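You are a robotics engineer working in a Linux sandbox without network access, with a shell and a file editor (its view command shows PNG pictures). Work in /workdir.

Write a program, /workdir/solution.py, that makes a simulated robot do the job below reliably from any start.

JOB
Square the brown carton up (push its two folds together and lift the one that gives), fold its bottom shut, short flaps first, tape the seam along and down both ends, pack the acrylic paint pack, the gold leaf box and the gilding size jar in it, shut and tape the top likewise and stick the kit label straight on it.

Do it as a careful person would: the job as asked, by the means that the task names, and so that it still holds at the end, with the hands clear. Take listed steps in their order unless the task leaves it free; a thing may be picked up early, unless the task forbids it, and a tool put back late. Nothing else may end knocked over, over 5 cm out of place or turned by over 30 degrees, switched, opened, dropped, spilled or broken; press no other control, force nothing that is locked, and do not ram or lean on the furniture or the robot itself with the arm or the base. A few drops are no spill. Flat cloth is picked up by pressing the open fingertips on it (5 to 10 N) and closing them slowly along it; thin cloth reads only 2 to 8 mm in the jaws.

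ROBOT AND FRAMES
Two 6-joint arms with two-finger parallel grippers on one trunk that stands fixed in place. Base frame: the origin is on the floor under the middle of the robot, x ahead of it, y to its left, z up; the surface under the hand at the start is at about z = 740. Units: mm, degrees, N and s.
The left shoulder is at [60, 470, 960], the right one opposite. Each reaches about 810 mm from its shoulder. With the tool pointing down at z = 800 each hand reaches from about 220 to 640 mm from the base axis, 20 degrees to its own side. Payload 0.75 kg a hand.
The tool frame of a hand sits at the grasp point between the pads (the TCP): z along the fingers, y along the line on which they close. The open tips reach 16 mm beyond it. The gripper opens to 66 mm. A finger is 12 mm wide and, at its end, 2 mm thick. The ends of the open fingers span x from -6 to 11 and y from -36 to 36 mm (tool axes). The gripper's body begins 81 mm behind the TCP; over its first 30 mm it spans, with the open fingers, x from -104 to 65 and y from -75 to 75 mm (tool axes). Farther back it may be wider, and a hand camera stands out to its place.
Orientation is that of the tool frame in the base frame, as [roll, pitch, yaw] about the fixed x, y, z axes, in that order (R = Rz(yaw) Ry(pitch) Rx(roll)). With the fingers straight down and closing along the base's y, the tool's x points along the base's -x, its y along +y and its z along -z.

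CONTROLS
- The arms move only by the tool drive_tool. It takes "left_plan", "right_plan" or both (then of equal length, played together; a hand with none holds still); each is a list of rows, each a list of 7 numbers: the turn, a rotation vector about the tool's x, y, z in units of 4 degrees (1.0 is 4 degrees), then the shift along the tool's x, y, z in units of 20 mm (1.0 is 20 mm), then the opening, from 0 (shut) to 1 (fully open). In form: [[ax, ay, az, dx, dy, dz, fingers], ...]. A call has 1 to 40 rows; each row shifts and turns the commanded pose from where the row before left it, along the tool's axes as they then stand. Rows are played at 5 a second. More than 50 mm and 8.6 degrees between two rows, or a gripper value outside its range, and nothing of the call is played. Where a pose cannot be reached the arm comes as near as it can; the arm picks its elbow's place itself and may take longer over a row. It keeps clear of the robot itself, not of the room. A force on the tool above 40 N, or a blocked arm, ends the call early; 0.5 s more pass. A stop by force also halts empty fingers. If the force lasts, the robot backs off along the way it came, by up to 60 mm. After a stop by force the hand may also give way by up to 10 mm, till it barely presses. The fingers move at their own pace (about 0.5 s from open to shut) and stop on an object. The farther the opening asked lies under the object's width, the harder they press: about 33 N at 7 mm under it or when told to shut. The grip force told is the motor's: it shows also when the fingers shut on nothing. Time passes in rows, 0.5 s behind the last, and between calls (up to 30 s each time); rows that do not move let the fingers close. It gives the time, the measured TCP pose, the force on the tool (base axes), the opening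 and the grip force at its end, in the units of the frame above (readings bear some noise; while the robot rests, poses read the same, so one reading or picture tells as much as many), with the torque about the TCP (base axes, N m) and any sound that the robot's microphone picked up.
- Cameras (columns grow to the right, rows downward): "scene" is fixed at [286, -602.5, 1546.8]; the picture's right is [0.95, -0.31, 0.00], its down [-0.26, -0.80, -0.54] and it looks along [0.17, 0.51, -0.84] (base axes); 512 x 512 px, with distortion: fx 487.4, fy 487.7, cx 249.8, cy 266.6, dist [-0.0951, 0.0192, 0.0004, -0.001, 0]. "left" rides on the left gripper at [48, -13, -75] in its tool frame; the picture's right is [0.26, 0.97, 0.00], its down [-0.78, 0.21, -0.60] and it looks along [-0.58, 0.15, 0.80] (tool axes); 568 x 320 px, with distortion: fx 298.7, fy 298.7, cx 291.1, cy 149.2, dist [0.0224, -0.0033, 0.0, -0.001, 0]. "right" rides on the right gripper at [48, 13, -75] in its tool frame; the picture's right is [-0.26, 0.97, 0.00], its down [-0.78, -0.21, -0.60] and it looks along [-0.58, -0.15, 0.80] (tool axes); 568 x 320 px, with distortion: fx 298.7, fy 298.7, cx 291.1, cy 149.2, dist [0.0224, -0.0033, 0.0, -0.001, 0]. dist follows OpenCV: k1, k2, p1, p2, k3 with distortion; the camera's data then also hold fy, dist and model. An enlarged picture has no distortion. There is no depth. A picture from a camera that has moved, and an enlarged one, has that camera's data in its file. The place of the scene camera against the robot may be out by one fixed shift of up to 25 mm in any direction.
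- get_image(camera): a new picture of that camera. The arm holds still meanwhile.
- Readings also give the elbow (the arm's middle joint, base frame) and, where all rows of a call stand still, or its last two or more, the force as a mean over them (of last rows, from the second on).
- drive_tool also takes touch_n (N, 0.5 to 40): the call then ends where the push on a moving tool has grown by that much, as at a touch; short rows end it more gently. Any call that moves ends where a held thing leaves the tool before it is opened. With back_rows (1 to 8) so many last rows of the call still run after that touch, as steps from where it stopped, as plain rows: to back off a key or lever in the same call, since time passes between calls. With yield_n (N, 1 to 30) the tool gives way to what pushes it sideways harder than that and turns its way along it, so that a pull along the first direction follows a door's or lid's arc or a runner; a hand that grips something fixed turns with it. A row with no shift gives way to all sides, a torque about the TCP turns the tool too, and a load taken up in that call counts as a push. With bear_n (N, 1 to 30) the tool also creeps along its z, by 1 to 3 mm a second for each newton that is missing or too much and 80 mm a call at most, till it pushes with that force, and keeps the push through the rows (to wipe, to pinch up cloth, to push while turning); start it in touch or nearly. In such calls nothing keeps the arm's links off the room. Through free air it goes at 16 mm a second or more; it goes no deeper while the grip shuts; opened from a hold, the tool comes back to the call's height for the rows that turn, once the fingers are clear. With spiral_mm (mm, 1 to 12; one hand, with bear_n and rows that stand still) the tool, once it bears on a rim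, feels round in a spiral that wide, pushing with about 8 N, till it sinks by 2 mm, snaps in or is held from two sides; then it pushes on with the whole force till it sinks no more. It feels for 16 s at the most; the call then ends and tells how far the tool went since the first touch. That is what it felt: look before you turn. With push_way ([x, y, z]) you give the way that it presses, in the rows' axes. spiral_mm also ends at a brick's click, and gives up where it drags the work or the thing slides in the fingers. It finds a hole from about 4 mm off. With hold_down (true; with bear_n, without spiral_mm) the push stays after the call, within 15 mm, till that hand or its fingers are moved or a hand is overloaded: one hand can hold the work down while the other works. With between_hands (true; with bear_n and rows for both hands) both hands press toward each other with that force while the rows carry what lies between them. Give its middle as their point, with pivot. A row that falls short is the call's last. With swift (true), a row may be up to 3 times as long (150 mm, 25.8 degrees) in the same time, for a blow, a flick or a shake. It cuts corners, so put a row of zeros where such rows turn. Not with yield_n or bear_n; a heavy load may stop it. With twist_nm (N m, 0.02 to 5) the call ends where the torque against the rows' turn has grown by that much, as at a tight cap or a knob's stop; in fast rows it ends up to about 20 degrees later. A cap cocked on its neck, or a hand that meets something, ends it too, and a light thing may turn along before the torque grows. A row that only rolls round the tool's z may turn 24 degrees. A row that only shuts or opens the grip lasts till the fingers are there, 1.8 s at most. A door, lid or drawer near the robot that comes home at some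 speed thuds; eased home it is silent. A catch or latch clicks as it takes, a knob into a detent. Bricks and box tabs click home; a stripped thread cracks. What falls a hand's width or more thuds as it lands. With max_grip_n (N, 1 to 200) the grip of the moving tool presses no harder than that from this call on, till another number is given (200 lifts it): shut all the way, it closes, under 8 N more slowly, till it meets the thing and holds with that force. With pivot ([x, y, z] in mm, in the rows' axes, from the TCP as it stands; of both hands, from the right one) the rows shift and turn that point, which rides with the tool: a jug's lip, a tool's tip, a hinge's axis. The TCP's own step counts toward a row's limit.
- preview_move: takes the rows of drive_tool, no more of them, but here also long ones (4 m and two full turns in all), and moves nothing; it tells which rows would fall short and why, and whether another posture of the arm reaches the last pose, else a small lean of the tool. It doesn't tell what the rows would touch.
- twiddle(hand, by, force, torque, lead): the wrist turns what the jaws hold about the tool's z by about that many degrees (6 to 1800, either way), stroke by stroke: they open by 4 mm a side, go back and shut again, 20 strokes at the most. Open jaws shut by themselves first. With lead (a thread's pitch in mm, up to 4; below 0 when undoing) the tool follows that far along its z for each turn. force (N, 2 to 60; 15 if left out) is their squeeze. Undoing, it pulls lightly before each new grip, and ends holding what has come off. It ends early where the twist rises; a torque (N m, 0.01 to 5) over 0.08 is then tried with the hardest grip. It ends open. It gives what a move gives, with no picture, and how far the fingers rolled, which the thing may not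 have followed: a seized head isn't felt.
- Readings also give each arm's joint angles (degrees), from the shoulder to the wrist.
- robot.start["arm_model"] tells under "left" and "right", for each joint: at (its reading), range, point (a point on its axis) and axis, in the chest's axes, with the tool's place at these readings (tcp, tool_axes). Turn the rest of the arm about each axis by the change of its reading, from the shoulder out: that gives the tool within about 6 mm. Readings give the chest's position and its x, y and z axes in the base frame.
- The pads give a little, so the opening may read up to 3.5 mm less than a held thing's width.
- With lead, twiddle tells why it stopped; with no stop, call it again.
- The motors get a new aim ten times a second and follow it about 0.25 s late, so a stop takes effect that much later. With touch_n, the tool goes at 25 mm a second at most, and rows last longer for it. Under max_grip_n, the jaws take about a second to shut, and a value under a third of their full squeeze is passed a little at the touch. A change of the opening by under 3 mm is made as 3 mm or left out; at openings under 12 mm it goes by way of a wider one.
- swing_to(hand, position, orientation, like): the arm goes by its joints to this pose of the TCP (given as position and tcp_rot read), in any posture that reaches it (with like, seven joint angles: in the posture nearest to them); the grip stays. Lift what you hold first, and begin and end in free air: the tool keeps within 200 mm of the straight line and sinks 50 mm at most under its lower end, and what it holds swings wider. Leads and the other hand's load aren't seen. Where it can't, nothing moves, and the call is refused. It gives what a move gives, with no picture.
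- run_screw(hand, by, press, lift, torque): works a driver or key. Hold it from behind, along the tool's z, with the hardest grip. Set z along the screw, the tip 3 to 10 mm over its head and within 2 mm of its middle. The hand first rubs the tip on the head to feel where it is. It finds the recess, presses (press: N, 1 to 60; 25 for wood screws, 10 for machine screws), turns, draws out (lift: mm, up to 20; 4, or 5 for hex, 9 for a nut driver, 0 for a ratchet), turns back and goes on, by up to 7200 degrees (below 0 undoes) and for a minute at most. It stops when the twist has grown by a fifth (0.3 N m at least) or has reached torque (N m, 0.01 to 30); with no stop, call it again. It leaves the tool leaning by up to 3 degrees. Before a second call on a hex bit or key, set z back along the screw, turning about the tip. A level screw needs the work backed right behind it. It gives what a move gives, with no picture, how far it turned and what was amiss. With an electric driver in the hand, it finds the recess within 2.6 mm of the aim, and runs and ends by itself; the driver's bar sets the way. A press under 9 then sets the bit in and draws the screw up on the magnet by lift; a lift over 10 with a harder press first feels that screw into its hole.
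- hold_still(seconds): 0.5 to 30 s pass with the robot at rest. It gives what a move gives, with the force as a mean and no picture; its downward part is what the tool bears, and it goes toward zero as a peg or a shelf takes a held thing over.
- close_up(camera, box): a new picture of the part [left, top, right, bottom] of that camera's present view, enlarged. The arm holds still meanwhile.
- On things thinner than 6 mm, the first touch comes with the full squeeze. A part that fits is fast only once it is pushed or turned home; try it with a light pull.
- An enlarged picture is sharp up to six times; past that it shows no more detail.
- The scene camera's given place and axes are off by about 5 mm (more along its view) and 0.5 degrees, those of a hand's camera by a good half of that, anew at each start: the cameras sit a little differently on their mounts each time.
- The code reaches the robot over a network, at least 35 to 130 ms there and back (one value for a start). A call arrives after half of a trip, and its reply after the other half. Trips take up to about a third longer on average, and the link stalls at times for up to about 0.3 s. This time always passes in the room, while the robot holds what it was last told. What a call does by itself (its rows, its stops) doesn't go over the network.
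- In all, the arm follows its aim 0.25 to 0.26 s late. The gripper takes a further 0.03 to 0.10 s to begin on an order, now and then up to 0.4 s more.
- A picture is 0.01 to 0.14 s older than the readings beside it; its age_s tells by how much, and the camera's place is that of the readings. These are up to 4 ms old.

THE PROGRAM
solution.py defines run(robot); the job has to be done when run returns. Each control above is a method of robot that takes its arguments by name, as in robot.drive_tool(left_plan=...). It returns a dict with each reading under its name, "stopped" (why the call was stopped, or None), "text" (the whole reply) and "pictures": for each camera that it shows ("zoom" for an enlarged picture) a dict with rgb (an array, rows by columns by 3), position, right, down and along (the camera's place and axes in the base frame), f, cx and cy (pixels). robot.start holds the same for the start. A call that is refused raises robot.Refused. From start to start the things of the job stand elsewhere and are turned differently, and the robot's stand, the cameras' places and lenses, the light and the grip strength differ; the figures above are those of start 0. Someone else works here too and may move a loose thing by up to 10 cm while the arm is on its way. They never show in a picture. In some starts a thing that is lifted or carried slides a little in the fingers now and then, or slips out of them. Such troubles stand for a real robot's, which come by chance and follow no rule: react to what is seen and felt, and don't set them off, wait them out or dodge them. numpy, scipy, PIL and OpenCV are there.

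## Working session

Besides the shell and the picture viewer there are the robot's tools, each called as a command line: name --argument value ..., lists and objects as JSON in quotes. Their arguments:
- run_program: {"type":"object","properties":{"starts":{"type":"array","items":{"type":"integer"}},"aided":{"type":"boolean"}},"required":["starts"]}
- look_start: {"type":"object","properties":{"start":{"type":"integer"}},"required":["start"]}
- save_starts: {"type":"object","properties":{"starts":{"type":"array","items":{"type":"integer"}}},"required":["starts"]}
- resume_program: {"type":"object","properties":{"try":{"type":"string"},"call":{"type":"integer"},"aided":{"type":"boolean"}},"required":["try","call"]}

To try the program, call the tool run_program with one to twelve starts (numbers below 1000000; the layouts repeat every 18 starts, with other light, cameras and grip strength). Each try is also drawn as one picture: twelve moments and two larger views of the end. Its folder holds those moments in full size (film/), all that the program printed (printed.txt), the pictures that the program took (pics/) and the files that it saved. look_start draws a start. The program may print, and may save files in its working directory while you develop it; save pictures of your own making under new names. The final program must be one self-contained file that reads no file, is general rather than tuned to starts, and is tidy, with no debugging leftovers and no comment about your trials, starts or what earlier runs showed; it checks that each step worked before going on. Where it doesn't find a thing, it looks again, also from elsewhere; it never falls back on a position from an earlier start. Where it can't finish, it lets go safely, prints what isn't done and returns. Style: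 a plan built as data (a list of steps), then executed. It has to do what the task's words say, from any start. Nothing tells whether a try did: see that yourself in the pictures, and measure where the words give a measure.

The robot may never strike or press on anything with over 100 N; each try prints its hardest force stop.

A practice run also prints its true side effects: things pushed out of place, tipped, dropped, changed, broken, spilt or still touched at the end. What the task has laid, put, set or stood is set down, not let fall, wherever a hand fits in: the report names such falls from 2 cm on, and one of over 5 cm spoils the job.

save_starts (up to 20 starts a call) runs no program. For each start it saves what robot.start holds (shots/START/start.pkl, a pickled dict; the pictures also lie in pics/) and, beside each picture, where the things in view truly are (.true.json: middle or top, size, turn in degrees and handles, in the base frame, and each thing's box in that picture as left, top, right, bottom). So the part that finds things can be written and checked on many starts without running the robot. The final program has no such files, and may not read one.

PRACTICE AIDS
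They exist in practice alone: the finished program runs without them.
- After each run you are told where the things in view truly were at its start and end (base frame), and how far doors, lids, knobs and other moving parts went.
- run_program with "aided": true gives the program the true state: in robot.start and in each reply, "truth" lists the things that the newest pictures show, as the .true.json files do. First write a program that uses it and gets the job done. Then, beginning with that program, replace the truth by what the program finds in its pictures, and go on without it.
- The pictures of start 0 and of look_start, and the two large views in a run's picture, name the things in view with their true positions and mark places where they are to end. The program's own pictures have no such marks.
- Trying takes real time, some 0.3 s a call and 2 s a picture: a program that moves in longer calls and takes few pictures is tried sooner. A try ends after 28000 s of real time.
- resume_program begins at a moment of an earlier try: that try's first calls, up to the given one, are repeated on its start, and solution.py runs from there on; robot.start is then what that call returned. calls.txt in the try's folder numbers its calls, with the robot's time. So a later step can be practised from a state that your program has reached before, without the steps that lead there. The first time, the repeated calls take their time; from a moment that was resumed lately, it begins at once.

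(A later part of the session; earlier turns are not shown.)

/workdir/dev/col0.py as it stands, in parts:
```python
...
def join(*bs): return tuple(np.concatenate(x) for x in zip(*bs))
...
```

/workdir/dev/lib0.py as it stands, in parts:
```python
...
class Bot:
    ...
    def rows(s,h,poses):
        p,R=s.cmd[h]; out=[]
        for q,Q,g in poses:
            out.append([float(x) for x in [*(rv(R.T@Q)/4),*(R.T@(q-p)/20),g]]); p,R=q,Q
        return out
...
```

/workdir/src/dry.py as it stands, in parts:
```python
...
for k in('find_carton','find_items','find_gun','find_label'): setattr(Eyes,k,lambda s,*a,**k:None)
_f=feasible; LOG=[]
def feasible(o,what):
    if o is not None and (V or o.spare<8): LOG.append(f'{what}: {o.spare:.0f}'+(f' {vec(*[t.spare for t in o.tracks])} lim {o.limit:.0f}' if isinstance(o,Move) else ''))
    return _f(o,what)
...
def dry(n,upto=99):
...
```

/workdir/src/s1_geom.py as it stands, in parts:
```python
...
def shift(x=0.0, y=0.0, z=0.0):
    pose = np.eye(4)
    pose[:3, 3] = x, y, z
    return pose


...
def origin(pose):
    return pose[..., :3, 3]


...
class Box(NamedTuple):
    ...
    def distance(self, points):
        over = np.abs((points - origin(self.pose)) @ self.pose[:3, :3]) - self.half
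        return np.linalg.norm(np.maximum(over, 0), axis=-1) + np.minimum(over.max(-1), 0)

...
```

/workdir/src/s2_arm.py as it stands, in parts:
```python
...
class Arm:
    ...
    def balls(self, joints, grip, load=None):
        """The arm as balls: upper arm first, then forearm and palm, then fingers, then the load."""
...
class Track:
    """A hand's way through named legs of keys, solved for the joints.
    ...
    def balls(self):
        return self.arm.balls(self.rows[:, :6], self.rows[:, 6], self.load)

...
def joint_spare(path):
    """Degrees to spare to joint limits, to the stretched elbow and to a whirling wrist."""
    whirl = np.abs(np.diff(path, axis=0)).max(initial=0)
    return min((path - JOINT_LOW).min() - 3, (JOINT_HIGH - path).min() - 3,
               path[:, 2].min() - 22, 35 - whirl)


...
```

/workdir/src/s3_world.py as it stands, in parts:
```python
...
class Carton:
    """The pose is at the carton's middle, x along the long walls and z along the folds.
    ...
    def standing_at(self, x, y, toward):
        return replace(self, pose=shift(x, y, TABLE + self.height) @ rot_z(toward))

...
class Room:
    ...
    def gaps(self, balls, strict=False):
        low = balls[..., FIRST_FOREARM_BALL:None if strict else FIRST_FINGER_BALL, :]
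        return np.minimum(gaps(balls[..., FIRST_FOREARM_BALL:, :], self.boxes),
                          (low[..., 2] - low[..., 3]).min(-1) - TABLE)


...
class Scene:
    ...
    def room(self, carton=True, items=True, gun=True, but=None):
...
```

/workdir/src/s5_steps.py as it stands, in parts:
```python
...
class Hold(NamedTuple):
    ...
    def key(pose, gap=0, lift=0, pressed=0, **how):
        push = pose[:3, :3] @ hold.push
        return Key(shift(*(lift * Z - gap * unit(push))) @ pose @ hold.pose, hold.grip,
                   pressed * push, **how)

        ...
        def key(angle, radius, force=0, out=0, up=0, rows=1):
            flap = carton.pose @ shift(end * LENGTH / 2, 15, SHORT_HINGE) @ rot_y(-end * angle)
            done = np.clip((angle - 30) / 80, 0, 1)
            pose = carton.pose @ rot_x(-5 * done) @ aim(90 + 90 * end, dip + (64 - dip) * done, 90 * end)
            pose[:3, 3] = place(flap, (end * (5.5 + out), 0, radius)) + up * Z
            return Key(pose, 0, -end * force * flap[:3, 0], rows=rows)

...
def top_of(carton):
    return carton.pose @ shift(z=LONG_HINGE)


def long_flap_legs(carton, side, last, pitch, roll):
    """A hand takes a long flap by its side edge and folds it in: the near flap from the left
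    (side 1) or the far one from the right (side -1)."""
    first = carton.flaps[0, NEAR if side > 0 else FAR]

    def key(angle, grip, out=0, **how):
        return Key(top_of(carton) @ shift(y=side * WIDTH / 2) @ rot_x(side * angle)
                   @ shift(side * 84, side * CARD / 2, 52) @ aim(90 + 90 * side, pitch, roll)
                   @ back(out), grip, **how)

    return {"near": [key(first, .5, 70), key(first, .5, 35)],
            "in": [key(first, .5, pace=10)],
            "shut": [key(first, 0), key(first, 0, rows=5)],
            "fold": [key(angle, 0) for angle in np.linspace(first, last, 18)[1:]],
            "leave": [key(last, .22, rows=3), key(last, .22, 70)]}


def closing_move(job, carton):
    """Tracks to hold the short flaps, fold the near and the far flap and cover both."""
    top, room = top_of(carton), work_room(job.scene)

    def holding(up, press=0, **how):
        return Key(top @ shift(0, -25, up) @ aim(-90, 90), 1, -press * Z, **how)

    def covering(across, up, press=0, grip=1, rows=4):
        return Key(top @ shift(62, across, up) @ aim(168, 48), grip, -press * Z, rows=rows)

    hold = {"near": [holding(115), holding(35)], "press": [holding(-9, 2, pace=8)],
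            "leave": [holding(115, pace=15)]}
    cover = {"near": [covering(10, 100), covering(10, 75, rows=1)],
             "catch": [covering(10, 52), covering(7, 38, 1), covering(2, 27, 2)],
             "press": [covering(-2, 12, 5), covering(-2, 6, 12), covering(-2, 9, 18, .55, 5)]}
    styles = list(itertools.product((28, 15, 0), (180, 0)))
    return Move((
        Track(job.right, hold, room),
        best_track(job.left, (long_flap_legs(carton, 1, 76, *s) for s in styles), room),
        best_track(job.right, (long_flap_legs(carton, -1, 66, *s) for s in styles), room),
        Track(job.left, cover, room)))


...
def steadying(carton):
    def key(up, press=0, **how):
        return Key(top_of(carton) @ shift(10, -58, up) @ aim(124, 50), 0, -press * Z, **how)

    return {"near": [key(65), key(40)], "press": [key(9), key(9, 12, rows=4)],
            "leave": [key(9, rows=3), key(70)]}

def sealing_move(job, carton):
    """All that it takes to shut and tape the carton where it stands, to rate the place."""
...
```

```bash
cd /workdir/src && python - <<'E'
s=open('dry.py').read()
s=s.replace("_f=feasible; LOG=[]","""_T=Track.__init__
def _init(s,arm,legs,room,*a,**k): s.room=room; _T(s,arm,legs,room,*a,**k)
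Track.__init__=_init
def why(t):
    if t.rows is None: return t.arm.name[0]+':reach'
    Q=t.rows[:,:6]; js=joint_spare(Q)
    leg=lambda i:next(n for n,sp in t.spans.items() if i<sp[-1].stop)
    if js<=t.spare+.01:
        m=np.minimum(Q-JOINT_LOW-3,JOINT_HIGH-Q-3); m[:,2]=Q[:,2]-22; m[1:]=np.minimum(m[1:],35-np.abs(np.diff(Q,axis=0))); i,j=np.unravel_index(m.argmin(),m.shape)
        return f'{t.arm.name[0]}:q{j+1}={Q[i,j]:.0f}@{leg(i)}'
    B=t.balls(); i=t.room.gaps(B).argmin(); b=B[i,FIRST_FOREARM_BALL:]; D=np.array([x.distance(b[:,:3])-b[:,3] for x in t.room.boxes]); k,j=np.unravel_index(D.argmin(),D.shape)
    if D.min()-3>t.spare+.01: return f'{t.arm.name[0]}:table@{leg(i)}'
    return f'{t.arm.name[0]}:box{origin(t.room.boxes[k].pose).round().astype(int)}ball{j}@{leg(i)}'
_f=feasible; LOG=[]""")
s=s.replace("""(f' {vec(*[t.spare for t in o.tracks])} lim {o.limit:.0f}' if isinstance(o,Move) else '')""","""''.join(' '+why(t) for t in getattr(o,'tracks',[o]) if t.spare<8)+(f' lim {o.limit:.0f}' if getattr(o,'limit',99)<8 else '')""")
open('dry.py','w').write(s)
E
export OMP_NUM_THREADS=1 OPENBLAS_NUM_THREADS=1; timeout 550 python dry.py 13 -v | cut -c1-28,110-; cat > /tmp/t2.py <<'E'
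import sys; sys.argv=['x']; exec(open('/workdir/src/dry.py').read())
job=dry(13,1); job.scene.others=[]; job.scene.feeder=None; job.scene.gun=None
for h,fl in((865.5,0),(794,90)):
  for az in(115,125,135):
    print('h',h,'az',az)
    for x in(360,390,420):
      print('  ',x,end=' ')
      for y in(-60,-100,-140,-180):
        c=Carton(np.eye(4),90,np.array([[0]*4,[fl]*4],float)).standing_at(x,y,az); m=sealing_move(job,c)
        t=min(m.tracks,key=lambda t:t.spare); print(f'{y}: {m.spare:.0f}',f'{m.tracks.index(t)}{why(t)}' if t.spare<8 else '',end=' | ')
      print()
E
python /tmp/t2.py
```

```text
find the things             2 fl [0. 0.] []
lay the flat carton ready   2 fl [0. 0.] ['square the carton: 6 lim 6', 'pick up the gold leaf box: 12', 'set the gold leaf box aside: 12']
square the carton up        90 fl [0. 0.] ['square the carton: 6 l:box[-32   0 768]ball23@lift r:box[-32   0 768]ball24@squeeze lim 6']
stand it bottom up           0.] ['turn the carton: 12']
set it ready for taping     . 0.] ['shut and tape the carton: 6 lim 6']
fold the short bottom flaps 0. 0. 0.] ['fold the short flaps: 10']
fold the long bottom flaps  0. 0. 0.] ['fold the long flaps: 6 r:q3=28@near']
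tape the bottom             0. 0. 0.] ['take the tape gun: 12', 'tape the seam: 12', 'hold the carton: 12', 'lift the hand: 12']
set it ready for turning    . 0. 0.] ['turn the carton over: 12', 'pick up the acrylic paint pack: 12', 'set the acrylic paint pack aside: 12']
lay it on its side          fl [90.  0.] ['turn the carton: 12']
13 FAIL stand it top up no rke']
13 ok 0s sim 0s arms 99 () [] []
h 865.5 az 115
   360 -60: -inf 7r:reach | -100: -inf 6l:reach | -140: -inf 6l:reach | -180: -inf 6l:reach | 
   390 -60: -inf 0r:reach | -100: -inf 6l:reach | -140: -inf 6l:reach | -180: -inf 6l:reach | 
   420 -60: -inf 0r:reach | -100: -inf 0r:reach | -140: -inf 6l:reach | -180: -inf 6l:reach | 
h 865.5 az 125
   360 -60: -2 0r:q3=20@near | -100: 9  | -140: -inf 6l:reach | -180: -inf 6l:reach | 
   390 -60: -inf 0r:reach | -100: -inf 2r:reach | -140: -inf 2r:reach | -180: -inf 6l:reach | 
   420 -60: -inf 0r:reach | -100: -inf 0r:reach | -140: -inf 2r:reach | -180: -inf 2r:reach | 
h 865.5 az 135
   360 -60: -inf 2r:reach | -100: -inf 2r:reach | -140: -inf 2r:reach | -180: -inf 2r:reach | 
   390 -60: -inf 0r:reach | -100: -inf 2r:reach | -140: -inf 2r:reach | -180: -inf 2r:reach | 
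   420 -60: -inf 0r:reach | -100: -inf 0r:reach | -140: -inf 2r:reach | -180: -inf 2r:reach | 
h 794 az 115
   360 -60: -inf 7r:reach | -100: -2 6l:q3=20@leave | -140: -inf 6l:reach | -180: -inf 6l:reach | 
   390 -60: -inf 7r:reach | -100: -inf 6l:reach | -140: -inf 6l:reach | -180: -inf 6l:reach | 
   420 -60: -inf 0r:reach | -100: -inf 6l:reach | -140: -inf 6l:reach | -180: -inf 6l:reach | 
h 794 az 125
   360 -60: 9  | -100: 12  | -140: 5 6l:q3=27@leave | -180: -inf 6l:reach | 
   390 -60: -inf 2r:reach | -100: -inf 2r:reach | -140: -inf 6l:reach | -180: -inf 6l:reach | 
   420 -60: -inf 0r:reach | -100: -inf 2r:reach | -140: -inf 2r:reach | -180: -inf 2r:reach | 
h 794 az 135
   360 -60: -inf 2r:reach | -100: -inf 2r:reach | -140: -inf 2r:reach | -180: -8 2r:q3=14@near | 
   390 -60: -inf 2r:reach | -100: -inf 2r:reach | -140: -inf 2r:reach | -180: -inf 2r:reach | 
   420 -60: -inf 0r:reach | -100: -inf 2r:reach | -140: -inf 2r:reach | -180: -inf 2r:reach | 
```

```bash
cd /workdir/src && python - <<'E'
s=open('s5_steps.py').read()
s=s.replace("""    def holding(up, press=0, **how):
        return Key(top @ shift(0, -25, up) @ aim(-90, 90), 1, -press * Z, **how)
""","""    def holding(up, press=0, dip=90, **how):
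        return Key(top @ shift(0, -25, up) @ aim(-90, dip), 1, -press * Z, **how)
""")
s=s.replace("""    hold = {"near": [holding(115), holding(35)], "press": [holding(-9, 2, pace=8)],
            "leave": [holding(115, pace=15)]}""","""    above = holding(100, dip=72)
    hold = {"near": [above, holding(35)], "press": [holding(-9, 2, pace=8)],
            "leave": [holding(35, pace=15), above]}""")
s=s.replace("""    styles = list(itertools.product((28, 15, 0), (180, 0)))""","""    styles = list(itertools.product((28, 45), (180, 0)))""")
s=s.replace("""[key(first, .5, 70), key(first, .5, 35)]""","""[key(first, .5, 55), key(first, .5, 35)]""").replace("key(last, .22, 70)]","key(last, .22, 55)]")
s=s.replace("""        return Key(top_of(carton) @ shift(10, -58, up) @ aim(124, 50), 0, -press * Z, **how)

    return {"near": [key(65), key(40)], "press": [key(9), key(9, 12, rows=4)],
            "leave": [key(9, rows=3), key(70)]}""","""        return Key(top_of(carton) @ shift(60, -58, up) @ aim(126, 46), 0, -press * Z, **how)

    return {"near": [key(40), key(30)], "press": [key(9), key(9, 12, rows=4)],
            "leave": [key(9, rows=3), key(40)]}""")
open('s5_steps.py','w').write(s)
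E
sed -i 's/for az in(115,125,135)/for az in(105,115,125,135)/' /tmp/t2.py; export OMP_NUM_THREADS=1 OPENBLAS_NUM_THREADS=1; python /tmp/t2.py
```

```text
13 ok 0s sim 0s arms 99 () [] []
h 865.5 az 105
   360 -60: -inf 7r:reach | -100: -inf 7r:reach | -140: -inf 6l:reach | -180: -inf 6l:reach | 
   390 -60: -inf 7r:reach | -100: -inf 6l:reach | -140: -inf 6l:reach | -180: -inf 6l:reach | 
   420 -60: -inf 6l:reach | -100: -inf 6l:reach | -140: -inf 6l:reach | -180: -inf 6l:reach | 
h 865.5 az 115
   360 -60: -inf 7r:reach | -100: 5 7r:q3=27@finish | -140: 12  | -180: -inf 6l:reach | 
   390 -60: -inf 7r:reach | -100: 3 7r:q3=25@finish | -140: -inf 6l:reach | -180: -inf 6l:reach | 
   420 -60: -5 0r:q3=17@near | -100: -0 6l:q3=22@near | -140: -inf 6l:reach | -180: -inf 6l:reach | 
h 865.5 az 125
   360 -60: 9  | -100: 9  | -140: 12  | -180: 12  | 
   390 -60: -inf 2r:reach | -100: -inf 2r:reach | -140: -1 2r:q3=21@near | -180: 8 6l:q3=30@near | 
   420 -60: -inf 0r:reach | -100: -inf 2r:reach | -140: -inf 2r:reach | -180: -inf 2r:reach | 
h 865.5 az 135
   360 -60: -inf 2r:reach | -100: -inf 2r:reach | -140: -inf 2r:reach | -180: 0 2r:q3=22@near | 
   390 -60: -inf 2r:reach | -100: -inf 2r:reach | -140: -inf 2r:reach | -180: -inf 2r:reach | 
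   420 -60: -inf 0r:reach | -100: -inf 2r:reach | -140: -inf 2r:reach | -180: -inf 2r:reach | 
h 794 az 105
   360 -60: -inf 7r:reach | -100: -inf 7r:reach | -140: -inf 6l:reach | -180: -inf 6l:reach | 
   390 -60: -inf 7r:reach | -100: -inf 6l:reach | -140: -inf 6l:reach | -180: -inf 6l:reach | 
   420 -60: -inf 6l:reach | -100: -inf 6l:reach | -140: -inf 6l:reach | -180: -inf 6l:reach | 
h 794 az 115
   360 -60: -inf 7r:reach | -100: 5 7r:q2=62@finish | -140: 12  | -180: 3 6l:q2=64@press | 
   390 -60: -inf 7r:reach | -100: 4 7r:q2=63@finish | -140: 6 6l:q2=61@press | -180: -inf 6l:reach | 
   420 -60: -inf 7r:reach | -100: 3 7r:q2=64@finish | -140: -inf 6l:reach | -180: -inf 6l:reach | 
h 794 az 125
   360 -60: 9  | -100: 12  | -140: 12  | -180: 12  | 
   390 -60: -inf 2r:reach | -100: 10  | -140: 12  | -180: 9  | 
   420 -60: -inf 2r:reach | -100: -inf 2r:reach | -140: -inf 2r:reach | -180: -4 6l:q3=18@near | 
h 794 az 135
   360 -60: -inf 2r:reach | -100: -inf 2r:reach | -140: -3 1l:box[-32   0 768]ball22@leave | -180: -3 1l:box[-32   0 768]ball22@leave | 
   390 -60: -inf 2r:reach | -100: -inf 2r:reach | -140: -inf 2r:reach | -180: -inf 2r:reach | 
   420 -60: -inf 2r:reach | -100: -inf 2r:reach | -140: -inf 2r:reach | -180: -inf 2r:reach | 
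```

```bash
cd /workdir; ls; wc -l src/*.py; cat src/s1_geom.py
```

```text
dev
pics
runs
shots
solution.py
src
start0
v
   50 src/dev_common.py
   49 src/dry.py
  167 src/s1_geom.py
  426 src/s2_arm.py
  147 src/s3_world.py
    2 src/s4_stub.py
  694 src/s5_steps.py
   28 src/s6_main.py
 1563 total
"""Erect the brown carton, pack the kit, tape the carton shut and label it.

Lengths are in mm, angles in degrees, forces in N. Poses are 4x4 matrices in the base frame.
A hand's frame has the tool's axes and sits between the fingertips. PLAN, at the end of the
file, lists the steps; run() works through it.
"""
import itertools
import math
from dataclasses import dataclass, field, replace
from functools import partial
from typing import Callable, NamedTuple

import cv2
import numpy as np
from scipy.linalg import solveh_banded
from scipy.optimize import least_squares
from scipy.sparse.csgraph import dijkstra
from scipy.spatial.transform import Rotation


class Trouble(Exception):
    """Something did not go as planned."""


# ---------------------------------------------------------------------------- geometry

X, Y, Z = np.eye(3)
NOWHERE = np.zeros(3)


def vec(*values):
    return np.array(values, float)


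def unit(v):
    return v / np.linalg.norm(v, axis=-1, keepdims=True)


def wrap(degrees, period=360):
    return (degrees + period / 2) % period - period / 2


def sin(degrees):
    return np.sin(np.radians(degrees))


def cos(degrees):
    return np.cos(np.radians(degrees))


def azimuth(v):
    return np.degrees(np.arctan2(v[1], v[0]))


def shift(x=0.0, y=0.0, z=0.0):
    pose = np.eye(4)
    pose[:3, 3] = x, y, z
    return pose


def spin(axis, degrees):
    """Turn about a coordinate axis; an array of angles gives an array of poses."""
    i, j = (axis + 1) % 3, (axis + 2) % 3
    pose = np.zeros(np.shape(degrees) + (4, 4))
    pose[..., axis, axis] = pose[..., 3, 3] = 1
    pose[..., i, i] = pose[..., j, j] = cos(degrees)
    pose[..., j, i] = sin(degrees)
    pose[..., i, j] = -pose[..., j, i]
    return pose


rot_x, rot_y, rot_z = (partial(spin, axis) for axis in range(3))


def nudge(values):
    """Pose from a shift and a rotation vector."""
    pose = shift(*values[:3])
    pose[:3, :3] = Rotation.from_rotvec(values[3:6], degrees=True).as_matrix()
    return pose


def turn_of(pose):
    return Rotation.from_matrix(pose[..., :3, :3]).as_rotvec(degrees=True)


def origin(pose):
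    return pose[..., :3, 3]


def heading(pose):
    return azimuth(pose[:3, 0])


def invert(pose):
    return np.linalg.inv(pose)


def place(pose, points):
    return np.asarray(points, float) @ np.swapaxes(pose[..., :3, :3], -1, -2) + (
        origin(pose) if pose.ndim == 2 else origin(pose)[..., None, :])


def blend(first, last, shares):
    """Poses on the straight way from one pose to another."""
    poses = np.tile(first, (len(shares), 1, 1))
    turns = np.outer(shares, turn_of(invert(first) @ last))
    poses[:, :3, :3] = first[:3, :3] @ Rotation.from_rotvec(turns, degrees=True).as_matrix()
    poses[:, :3, 3] += np.outer(shares, origin(last) - origin(first))
    return poses


def aim(toward, dip, roll=0.0):
    """A hand pointing to an azimuth and `dip` below level; with no roll its jaws open sideways
    and its camera is underneath."""
    return rot_z(toward) @ rot_y(dip + 90) @ rot_z(roll)


def back(distance):
    return shift(z=-distance)


class Box(NamedTuple):
    pose: np.ndarray
    half: np.ndarray

    def distance(self, points):
        over = np.abs((points - origin(self.pose)) @ self.pose[:3, :3]) - self.half
        return np.linalg.norm(np.maximum(over, 0), axis=-1) + np.minimum(over.max(-1), 0)

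    def dots(self, spacing):
        """A grid of points that fills the box."""
        axes = [np.linspace(-h, h, 2 + int(2 * h / spacing)) for h in self.half]
        return place(self.pose, np.stack(np.meshgrid(*axes), -1).reshape(-1, 3))


def box_between(low, high, pose=np.eye(4)):
    low, high = vec(*low), vec(*high)
    return Box(pose @ shift(*(low + high) / 2), (high - low) / 2)


def gaps(balls, boxes, far=60.0):
    """Least gap between each set of balls (x, y, z, radius) and the boxes, up to `far`."""
    flat = balls.reshape(-1, 4)
    least = np.full(len(flat), far)
    for box in boxes:
        reach = np.abs(box.pose[:3, :3]) @ box.half + far
        near = (np.abs(flat[:, :3] - origin(box.pose)) - flat[:, 3:] < reach).all(1)
        if near.any():
            least[near] = np.minimum(least[near], box.distance(flat[near, :3]) - flat[near, 3])
    return least.reshape(balls.shape[:-1]).min(-1)


def ball_gaps(first, second):
    """Least gap between two sets of balls, row by row."""
    apart = np.linalg.norm(first[..., :, None, :3] - second[..., None, :, :3], axis=-1)
    return (apart - first[..., :, None, 3] - second[..., None, :, 3]).min((-1, -2))


def as_balls(points, radius=0.0):
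    return np.concatenate([points, np.full(points.shape[:-1] + (1,), radius)], -1)


def place_balls(pose, balls):
    points = place(pose, balls[:, :3])
    return np.concatenate([points, np.broadcast_to(balls[:, 3:], points.shape[:-1] + (1,))], -1)
```

```bash
cd /workdir; cat src/s2_arm.py
```

```text
# ---------------------------------------------------------------------------- the arms

TIP = 16.0                                      # fingertips beyond the TCP
JAWS = 66.0
ELBOW, FOREARM, HAND = vec(59.55, 0, 300), 300.0, 199.8 + TIP
JOINT_LOW, JOINT_HIGH = vec(-175, -104, 2, -175, -105, -175), vec(175, 70, 178, 175, 126, 175)
JOINT_AXIS = (2, 1, 1, 2, 1, 2)
JOINT_SWEEP = vec(9, 9, 7, 3.5, 3.5, 2)         # mm that the arm moves for a degree
SAG = vec(0, .145, .125, .5, .35, 0)            # degrees per N m of the arm's own weight
GIVE = vec(.66, .115, .126, .4, .7, 2.7)        # degrees per N m of load
FRICTION = vec(.18, .65, .4, .12, .12, .25)     # degrees by which a joint trails
MASSES = ((1, .79, (41.7, 0, 210)), (2, .32, (0, 0, 105)), (3, .41, (0, 0, -45)),
          (4, .12, (0, 0, 45)), (5, .85, (-12, 0, 105 - HAND)))

UPPER_ARM_BALLS = np.array([(0, 0, z, 48) for z in range(0, 300, 55)] + [(45, 0, 300, 62)], float)
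FOREARM_BALLS = np.array([(0, 0, z, 38) for z in range(50, 280, 45)] + [(0, 0, 300, 45)], float)
PALM_BALLS = np.array(
    [(x, y, -100, 16) for x in (-16, 16) for y in np.linspace(-61, 61, 7)]
    + [(50, y, -94, 17) for y in (-12, 12)]
    + [(x, y, z, 19) for x, z in ((-86, -116), (-64, -128), (-42, -136)) for y in (-6, 6)]
    + [(0, 0, z, 42) for z in (-140, -175)], float)
FINGER_BALLS = np.array(
    [(x, 2, -2, 3) for x in (-4, 6)] + [(x, 5, -16, 5) for x in (-7, 8)]
    + [(x, 9, -33, 7) for x in (-11, 11)] + [(x, 12, -50, 9) for x in (-14, 0, 14)]
    + [(x, 16, -72, 12) for x in (-16, 0, 16)], float)


@dataclass
class Load:
    """What a hand holds, in the hand's frame."""
    balls: np.ndarray = field(default_factory=lambda: np.zeros((0, 4)))
    weight: float = 0.0
    centre: np.ndarray = field(default_factory=NOWHERE.copy)
    contact: np.ndarray = field(default_factory=NOWHERE.copy)    # where pushes act


class Arm:
    """Kinematics of one arm, and the orders that bring its soft joints to where they are wanted.

    A row is six true joint angles, the opening of the jaws and the force to push with.
    """

    def __init__(self, name):
        self.name = name
        self.side = 1 if name == "left" else -1
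        self.shoulder = vec(60, 470 * self.side, 960)
        self.sense = vec(-self.side, 1, 1, -self.side, 1, -self.side)
        self.offsets = np.zeros(6)      # true joint angles less those read
        self.read = np.zeros(6)
        self.width = JAWS
        self.row = np.zeros(10)         # the row last aimed at
        self.ordered = np.zeros(6)      # the joint angles last ordered for it
        self.trail = np.zeros(6)        # which way each joint went last
        self.trim = np.zeros(6)
        self.load = Load()

    @property
    def joints(self):
        return self.read + self.offsets

    @property
    def pose(self):
        return self.hand(self.joints)

    @property
    def target(self):
        return self.hand(self.row[:6])

    def links(self, joints):
        """The frame behind each joint; the last is the hand's."""
        steps = (shift(*self.shoulder), shift(), shift(*ELBOW), shift(z=FOREARM), shift(),
                 shift(z=HAND))
        frames, frame = [], np.eye(4)
        for i, step in enumerate(steps):
            frame = frame @ step @ spin(JOINT_AXIS[i], self.sense[i] * joints[..., i])
            frames.append(frame)
        return np.stack(frames, -3)

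    def hand(self, joints):
        return self.links(joints)[..., 5, :, :]

    def axes(self, links):
        return np.stack([self.sense[i] * links[..., i, :3, a]
                         for i, a in enumerate(JOINT_AXIS)], -2)

    def solve(self, poses):
        """Joint angles for the poses, wrist bent forward and wrist flipped; NaN out of reach."""
        reach = origin(poses) - HAND * poses[..., :3, 2] - self.shoulder
        span, upper = np.linalg.norm(reach, axis=-1), np.linalg.norm(ELBOW)
        crank = np.degrees(math.atan2(ELBOW[0], ELBOW[2]))
        with np.errstate(invalid="ignore"):
            bend = np.arccos((span ** 2 - upper ** 2 - FOREARM ** 2) / (2 * upper * FOREARM))
            rise = np.arccos((upper ** 2 + span ** 2 - FOREARM ** 2) / (2 * upper * span))
        waist = azimuth(reach.T)
        lean = np.degrees(np.arccos(reach[..., 2] / span) - rise) - crank
        elbow = np.degrees(bend) + crank
        wrist = np.swapaxes(rot_z(waist) @ rot_y(lean + elbow), -1, -2) @ poses
        joints = self.sense * np.stack([
            waist, lean, elbow, azimuth(wrist[..., :2, 2].T),
            np.degrees(np.arccos(np.clip(wrist[..., 2, 2], -1, 1))),
            azimuth((wrist[..., 2, :2] * (-1, 1)).T)], -1)
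        return np.stack([joints, wrap(joints * (1, 1, 1, 1, -1, 1) + (0, 0, 0, 180, 0, 180))])

    def follow(self, poses, start):
        """Joint angles along a row of poses, each nearest to the one before."""
        path = []
        for pair in np.swapaxes(self.solve(poses), 0, 1):
            steps = wrap(pair - start)
            start = start + steps[np.argmin(np.abs(steps).sum(1))]
            path.append(start)

    def balls(self, joints, grip, load=None):
        """The arm as balls: upper arm first, then forearm and palm, then fingers, then the load."""
        links = self.links(joints)
        parts = [place_balls(links[..., link, :, :], balls) for link, balls in
                 ((1, UPPER_ARM_BALLS), (2, FOREARM_BALLS), (5, PALM_BALLS))]
        opened = shift() + np.multiply.outer(grip * JAWS / 2, shift(y=1) - shift())
        parts += [place_balls(links[..., 5, :, :] @ np.diag([1, side, 1, 1]) @ opened, FINGER_BALLS)
                  for side in (1, -1)]
        parts.append(place_balls(links[..., 5, :, :], (load or self.load).balls))
        return np.concatenate(parts, -2)

    def body(self):
        return self.balls(self.joints, self.width / JAWS)

    def torques(self, links, point, force):
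        arms = (point[..., None, :] - origin(links)) / 1000
        return (np.cross(self.axes(links), arms) * force[..., None, :]).sum(-1)

    def orders_for(self, rows):
        """Joint angles to order for the rows, allowing for weight, friction, load and push."""
        joints, links = rows[:, :6], self.links(rows[:, :6])
        trails = []
        for step in np.diff(joints, axis=0, prepend=self.row[None, :6]):
            self.trail = np.clip(self.trail + step / .15, -1, 1)
            trails.append(self.trail)
        self.row = rows[-1].copy()

        def torques(link, point, force):
            return self.torques(links, place(links[:, link], [point])[:, 0], force)

        weight = sum(torques(link, point, 9.81 * mass * Z) * (np.arange(6) <= link)
                     for link, mass, point in MASSES)
        load = (torques(5, self.load.contact, rows[:, 7:])
                + torques(5, self.load.centre, self.load.weight * Z))
        return joints - self.offsets + SAG * weight + GIVE * load + FRICTION * trails + self.trim

    def take_reading(self, reply):
        self.width = reply[self.name + "_gripper_width"]
        self.read = np.delete(reply[self.name + "_joint angles"], 2)
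        pose = shift(*reply[self.name + "_position"])
        pose[:3, :3] = Rotation.from_euler(
            "xyz", reply[self.name + "_tcp_rot"], degrees=True).as_matrix()
        finer = self.follow((pose @ shift(z=TIP))[None], self.read)[0]
        if np.abs(finer - self.read).max() < .3:
            self.read = finer

    def start_afresh(self):
        """Take the place where the arm stands as its aim."""
        self.row = np.r_[self.joints, self.row[6], NOWHERE]
        self.ordered = self.read.copy()
        self.trim = np.zeros(6)


# ---------------------------------------------------------------------------- tracks and routes

FIRST_FOREARM_BALL = len(UPPER_ARM_BALLS)
FIRST_FINGER_BALL = FIRST_FOREARM_BALL + len(FOREARM_BALLS) + len(PALM_BALLS)
AMPLE = 12.0            # degrees or mm to spare that count as plenty
ROUTE_GAP = 22.0


class Key(NamedTuple):
    """A pose for a hand to go to, with its opening and push there and the speed on the way."""
    pose: np.ndarray
    grip: float
    push: np.ndarray = NOWHERE
    pace: float = 20.0      # mm a row
    rows: int = 1           # rows at the least


class Leg(NamedTuple):
    name: str
    arm: Arm
    stretches: list         # for each key, the rows from the key before up to it


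class Track:
    """A hand's way through named legs of keys, solved for the joints.

    `spare` is the least that the way keeps from joint limits and from obstacles.
    """

    def __init__(self, arm, legs, room, start=None, load=None, solver=None):
        self.arm, self.load, self.spans = arm, load or Load(), {}
        last = next(iter(legs.values()))[0]
        if start is not None:
            last = Key(arm.hand(start[:6]), start[6], start[7:])
        poses, extras = [last.pose], [np.r_[last.grip, last.push]]
        for name, keys in legs.items():
            self.spans[name] = []
            for key in keys:
                step = invert(last.pose) @ key.pose
                count = math.ceil(max(key.rows, np.linalg.norm(origin(step)) / key.pace,
                                      np.linalg.norm(turn_of(step)) / 5))
                shares = np.arange(1, count + 1) / count
                self.spans[name].append(slice(len(poses) - 1, len(poses) + count))
                poses.extend(blend(last.pose, key.pose, shares))
                extras.extend(extras[-1] + np.outer(shares, np.r_[key.grip, key.push] - extras[-1]))
                last = key
        self.rows, self.spare = None, -math.inf
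        poses = np.array(poses)
        both = arm.solve(poses)
        if np.isnan(both).any():
            return
        if solver:
            paths = solver(arm, poses)
        else:
            paths = [arm.follow(poses, first)
                     for first in (both[:, 0] if start is None else [start[:6]])]
        path = max(paths, key=lambda p: min(joint_spare(p), AMPLE) - np.abs(p[:, 3]).mean() / 90)
        self.rows, self.spare = np.hstack([path, extras]), min(joint_spare(path), AMPLE)
        if self.spare > 0:
            self.spare = min(self.spare, room.gaps(self.balls()).min() - 3)

    def balls(self):
        return self.arm.balls(self.rows[:, :6], self.rows[:, 6], self.load)

    def __getitem__(self, name):
        return Leg(name, self.arm, [self.rows[span] for span in self.spans[name]])


def joint_spare(path):
    """Degrees to spare to joint limits, to the stretched elbow and to a whirling wrist."""
    whirl = np.abs(np.diff(path, axis=0)).max(initial=0)
    return min((path - JOINT_LOW).min() - 3, (JOINT_HIGH - path).min() - 3,
               path[:, 2].min() - 22, 35 - whirl)


def best_of(options, spare=lambda option: option.spare):
    """The first option with plenty to spare, else the one with most."""
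    best, most = None, -math.inf
    for option in options:
        value = spare(option)
        if best is None or value > most + .5:
            best, most = option, value
        if most >= AMPLE - .5:
            break
    return best


def resample(rows, count):
    """`count` rows evenly along the given ones, less the first."""
    at = np.linspace(0, len(rows) - 1, count + 1)[1:]
    return np.column_stack([np.interp(at, np.arange(len(rows)), column) for column in rows.T])


def sweep(joints):
    return np.linalg.norm(joints * JOINT_SWEEP, axis=-1)


def find_route(arm, goal, free_gap):
    """Waypoints in joint space from the arm's aim to the goal; `free_gap` rates joint angles."""
    ends = np.array([arm.row[:6], goal])
    end_gaps = np.minimum(free_gap(ends), ROUTE_GAP)

    def is_free(a, b):
        line = np.linspace(a, b, 2 + int(sweep(b - a) / 20))
        needed = (end_gaps[:, None] - 3 + sweep(line - ends[:, None]) / 10).min(0)
        return (free_gap(line) >= np.minimum(needed, ROUTE_GAP)).all()

    def usable(nodes):
        nodes = [n for n in nodes if joint_spare(n[None]) > 0]
        return [n for n in nodes if free_gap(n[None])[0] > ROUTE_GAP]

    nodes = list(ends) + usable(
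        arm.follow((shift(z=up) @ arm.hand(end) @ back(away))[None], end)[0]
        for end in ends for up, away in ((0, 60), (60, 0), (60, 60), (140, 0), (140, 90), (240, 40)))
    verdicts, dice = {}, np.random.default_rng(0)
    for _ in range(8):
        costs = sweep(np.array(nodes)[:, None] - np.array(nodes)) + 100
        while True:
            for (i, j), free in verdicts.items():
                if not free:
                    costs[i, j] = costs[j, i] = 0
            _, before = dijkstra(costs, indices=1, return_predecessors=True)
            if before[0] < 0:
                break
            way = [0]
            while way[-1] != 1:
                way.append(before[way[-1]])
            for edge in zip(way, way[1:]):
                if edge not in verdicts:
                    verdicts[edge] = is_free(nodes[edge[0]], nodes[edge[1]])
                if not verdicts[edge]:
                    break
            else:
                return [nodes[i] for i in way]
        shares = np.clip(dice.uniform(-.5, 1.5, (16, 6)), 0, 1)
        extra = ends[0] + shares * (ends[1] - ends[0]) + dice.normal(0, 15, (16, 6))
        extra[:, 1:3] = dice.uniform((-55, 50), (15, 125), (16, 2))
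        nodes += usable(extra)
    raise Trouble(f"the {arm.name} arm finds no free way")


# ---------------------------------------------------------------------------- driving

class Rig:
    """Both arms of the robot, driven in true joint angles."""

    def __init__(self, robot):
        self.robot = robot
        self.left, self.right = self.arms = Arm("left"), Arm("right")
        self.sounds = []
        self.note(robot.start)
        for arm in self.arms:
            arm.row[6] = min(arm.width / JAWS, 1)
            arm.start_afresh()

    def other(self, arm):
        return self.right if arm is self.left else self.left

    def note(self, reply):
        for arm in self.arms:
            if arm.name + "_position" in reply:
                arm.take_reading(reply)
        self.sounds += [line for line in reply["text"].split("\n") if line.startswith("heard")]
        return reply

    def call(self, control, **arguments):
        try:
            return self.note(getattr(self.robot, control)(**arguments))
        except self.robot.Refused as refusal:
            raise Trouble(f"{control} was refused: {refusal}") from None

    def wait(self, seconds):
        self.call("hold_still", seconds=seconds)

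    def drive(self, rows, **options):
        """Play rows, given as {arm: rows}; steps too long for the robot are divided."""
        orders = {}
        for arm, own in rows.items():
            first = np.r_[arm.ordered, arm.row[6]]
            orders[arm] = np.vstack([first, np.c_[arm.orders_for(own), own[:, 6]]])
            arm.ordered = orders[arm][-1, :6]
        sizes = [np.abs(tool_steps(arm, own)) for arm, own in orders.items()]
        parts = np.ceil(np.max([np.maximum(np.linalg.norm(s[:, :3], axis=1) / 2,
                                           np.linalg.norm(s[:, 3:], axis=1) / 2.3)
                                for s in sizes], 0) + 1e-9).astype(int)
        plans = {}
        for arm, own in orders.items():
            own = np.vstack([own[:1]] + [resample(own[i:i + 2], n) for i, n in enumerate(parts)])
            plans[arm.name + "_plan"] = np.c_[tool_steps(arm, own), own[1:, 6].clip(0, 1)].tolist()
        for i in range(0, parts.sum(), 40):
            reply = self.call("drive_tool", **{k: p[i:i + 40] for k, p in plans.items()}, **options)
            if reply["stopped"]:
                for arm in rows:
                    arm.start_afresh()
                raise Trouble(f"a move was stopped: {reply['stopped']}")

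    def play(self, *legs, **options):
        """Drive the arms through their legs, key by key in step with each other."""
        rows = {leg.arm: [] for leg in legs}
        for stretches in zip(*(leg.stretches for leg in legs)):
            count = max(map(len, stretches)) - 1
            for leg, stretch in zip(legs, stretches):
                rows[leg.arm].extend(resample(stretch, count))
        self.drive({arm: np.array(own) for arm, own in rows.items()}, **options)

    def settle(self, *arms, within=1.0):
        """Trim the orders till the hands, which must be free, stand at their aims."""
        for _ in range(4):
            off = [a for a in arms if np.linalg.norm(origin(a.pose) - origin(a.target)) > within]
            if not off:
                return
            for arm in off:
                error = np.clip(arm.row[:6] - arm.joints, -3, 3)
                arm.trim = arm.trim + error
                arm.trail = np.clip(arm.trail + error / .15, -1, 1)
            self.drive({arm: arm.row[None] for arm in off})

    def set_jaws(self, arm, grip, rows=3, **options):
        row = arm.row.copy()
        row[6] = grip
        self.drive({arm: np.tile(row, (rows, 1))}, **options)

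    def swing(self, arm, joints):
        """Go to joint angles near by as an absolute order, which also sets the wrist's posture."""
        ordered = arm.orders_for(np.r_[joints, arm.row[6], NOWHERE][None])[0]
        pose = arm.hand(ordered) @ back(TIP)
        angles = Rotation.from_matrix(pose[:3, :3]).as_euler("xyz", degrees=True)
        self.call("swing_to", hand=arm.name, position=origin(pose).tolist(),
                  orientation=angles.tolist(), like=np.insert(ordered, 2, 0).tolist())
        arm.ordered = ordered

    def travel(self, arm, goal, room, grip=None):
        """Bring an arm to joint angles on a way that is clear of the room and the other arm."""
        grip = arm.row[6] if grip is None else grip
        other, widest = self.other(arm).body(), max(grip, arm.width / JAWS)

        def free_gap(joints):
            balls = arm.balls(joints, widest)
            return np.minimum(room.gaps(balls, strict=True), ball_gaps(balls, other) - 10)

        route = find_route(arm, goal, free_gap)
        path = []
        for a, b in zip(route, route[1:]):
            count = 2 + int(max(sweep(b - a) / 32, np.abs(b - a)[3:].sum() / 8))
            shares = np.arange(1, count + 1) / count
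            path.extend(a + np.outer(shares - sin(360 * shares) / 12, b - a))
        arm.trim = np.zeros(6)
        extras = np.zeros((len(path), 4))
        extras[:, 0] = np.linspace(arm.row[6], grip, len(path) + 1)[1:]
        self.drive({arm: np.hstack([path, extras])})
        if sweep(arm.joints - goal) > 40:
            self.swing(arm, goal)


def tool_steps(arm, orders):
    """The robot's rows, less the opening, that lead from each set of joint angles to the next."""
    poses = arm.hand(orders[:, :6]) @ back(TIP)
    steps = invert(poses[:-1]) @ poses[1:]
    return np.c_[turn_of(steps) / 4, origin(steps) / 20]
```

```bash
cd /workdir; cat src/s3_world.py src/s4_stub.py
```

```text
# ---------------------------------------------------------------------------- the things

TABLE = 740.0
LENGTH, WIDTH, CARD, FLAP = 210.0, 150.0, 3.5, 75.0
LONG_HINGE, SHORT_HINGE = 50.5, 47.0            # from the carton's middle
LONG_FLAP, SHORT_FLAP = 204.0, 142.0
FAR, LEFT, NEAR, RIGHT = range(4)               # the walls of a carton that stands
FLAT = 2.0                                      # angle between the walls of the flat carton

ROBOT_BOXES = [box_between((-260, -640, 700), (195, 640, 835))] + [
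    box_between((-20, y - 80, 835), (140, y + 80, 990)) for y in (-470, 470)]
TABLE_BOX = box_between((150, -1500, 600), (1500, 1500, TABLE))
FEEDER_SIZE, LABEL_SIZE = vec(118, 120, 75), vec(114, 76, 0)

# The tape gun's frame: x from the handle to the roller, z along the roll's axle.
GUN_HEIGHT = 29.0
ROLL, ROLLER, BLADE = vec(33, 7.5, 0), vec(141, -50, 1), vec(129.5, -23.5, 1)
ROLLER_RADIUS, GUN_WEIGHT = 12.5, 4.0
GUN_PARTS = (((-153, -30, -20), (-20, -6, 20)), ((-22, -48, -29), (88, 63, 29)),
             ((88, -63, -29), (154, -15, 29)))
GUN_BALLS = np.array(
    [(*(ROLL + 28 * vec(cos(a), sin(a), 0)), 31) for a in range(0, 360, 45)]
    + [(x, -18, 0, 20) for x in range(-138, -20, 28)]
    + [(x, y, z, 14) for x, y in ((141, -50), (122, -32), (100, -35)) for z in (-15, 15)], float)


@dataclass
class Carton:
    """The pose is at the carton's middle, x along the long walls and z along the folds.

    flaps[0] are the flaps at the +z end and flaps[1] the others, each angle counted inward from
    its wall's plane. Of a carton that stands, z points up and x to the left.
    """
    pose: np.ndarray
    shear: float = 90.0
    flaps: np.ndarray = field(default_factory=lambda: np.zeros((2, 4)))

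    @classmethod
    def lying(cls, base, shear):
        """On a long wall whose middle is at `base` on the table, bottom flaps toward its -x."""
        across = vec(cos(shear), sin(shear), 0) * WIDTH / 2
        return cls(base @ shift(z=CARD) @ rot_z(-90) @ rot_x(90) @ shift(*across), shear)

    @property
    def base(self):
        return self.pose @ invert(Carton.lying(np.eye(4), self.shear).pose)

    @property
    def height(self):
        """Of the middle above the table, when the carton stands."""
        return LONG_HINGE + (CARD if self.flaps[1].min() > 45 else FLAP)

    def standing_at(self, x, y, toward):
        return replace(self, pose=shift(x, y, TABLE + self.height) @ rot_z(toward))

    def with_flaps(self, walls, angle):
        flaps = self.flaps.copy()
        flaps[0, list(walls)] = angle
        return replace(self, flaps=flaps)

    def upright(self):
        """The same carton, described with z upward and x to the left."""
        carton = self
        if carton.pose[2, 2] < 0:
            carton = Carton(carton.pose @ rot_x(180), 180 - carton.shear,
                            carton.flaps[::-1, [NEAR, LEFT, FAR, RIGHT]])
        if abs(wrap(heading(carton.pose) - 105)) > 90:
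            carton = Carton(carton.pose @ rot_z(180), carton.shear, np.roll(carton.flaps, 2, 1))
        return carton

    def panels(self):
        """For each wall: the wall, its flap at +z and its flap at -z."""
        along, across = X * LENGTH / 2, vec(cos(self.shear), sin(self.shear), 0) * WIDTH / 2
        sides = ((-across, 0), (along, self.shear), (across, 180), (-along, self.shear + 180))
        panels = []
        for wall, (middle, direction) in enumerate(sides):
            width, hinge, flap = ((WIDTH, SHORT_HINGE, SHORT_FLAP) if wall % 2
                                  else (LENGTH, LONG_HINGE, LONG_FLAP))
            inner = self.pose @ shift(*middle) @ rot_z(direction)
            panels.append(Box(inner @ shift(y=-CARD / 2), vec(width / 2, CARD / 2, hinge)))
            for end, angle in zip((1, -1), self.flaps[:, wall]):
                pose = inner @ shift(z=end * hinge) @ rot_x(-end * angle)
                panels.append(Box(pose @ shift(0, -CARD / 2, end * FLAP / 2),
                                  vec(flap, CARD, FLAP) / 2))
        return panels


@dataclass
class Item:
    """A thing to pack; the pose is at the middle of its foot, x along its length."""
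    name: str
    size: np.ndarray
    is_round: bool = False
    pose: np.ndarray = None
    packed: bool = False

    def box(self, pose=None):
        return Box((self.pose if pose is None else pose) @ shift(z=self.size[2] / 2), self.size / 2)


class Room:
    """What the arms must keep off. Outside of routes, fingers and loads may reach the table."""

    def __init__(self, boxes):
        self.boxes = ROBOT_BOXES + boxes

    def gaps(self, balls, strict=False):
        low = balls[..., FIRST_FOREARM_BALL:None if strict else FIRST_FINGER_BALL, :]
        return np.minimum(gaps(balls[..., FIRST_FOREARM_BALL:, :], self.boxes),
                          (low[..., 2] - low[..., 3]).min(-1) - TABLE)


@dataclass
class Scene:
    """Where the things are believed to be."""
    carton: Carton = None
    items: list = field(default_factory=lambda: [
        Item("acrylic paint pack", vec(110, 52, 28)), Item("gold leaf box", vec(85, 50, 32)),
        Item("gilding size jar", vec(48, 48, 41), is_round=True)])
    gun: np.ndarray = None          # while it lies on the table
    feeder: np.ndarray = None       # at the middle of its foot; the label sticks out toward -x
    near_edge: float = 300.0        # of the table
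    left_edge: float = 360.0
    others: list = field(default_factory=list)      # boxes round whatever else stands about

    def fixtures(self, gun=True):
        boxes = list(self.others)
        if self.feeder is not None:
            boxes += [box_between((-62, -60, 0), (59, 60, 75), self.feeder),
                      box_between((-84, -40, 70), (0, 40, 76), self.feeder)]
        if gun and self.gun is not None:
            boxes += [box_between(low, high, self.gun) for low, high in GUN_PARTS]
        return boxes

    def loose_items(self, but=None):
        return [item for item in self.items
                if item.pose is not None and not item.packed and item is not but]

    def room(self, carton=True, items=True, gun=True, but=None):
        boxes = self.fixtures(gun)
        if items:
            boxes += [item.box() for item in self.loose_items(but)]
        if carton and self.carton:
            boxes += self.carton.panels()
        return Room(boxes)


class Eyes:
    def __init__(self, rig, scene): self.rig, self.scene = rig, scene
```

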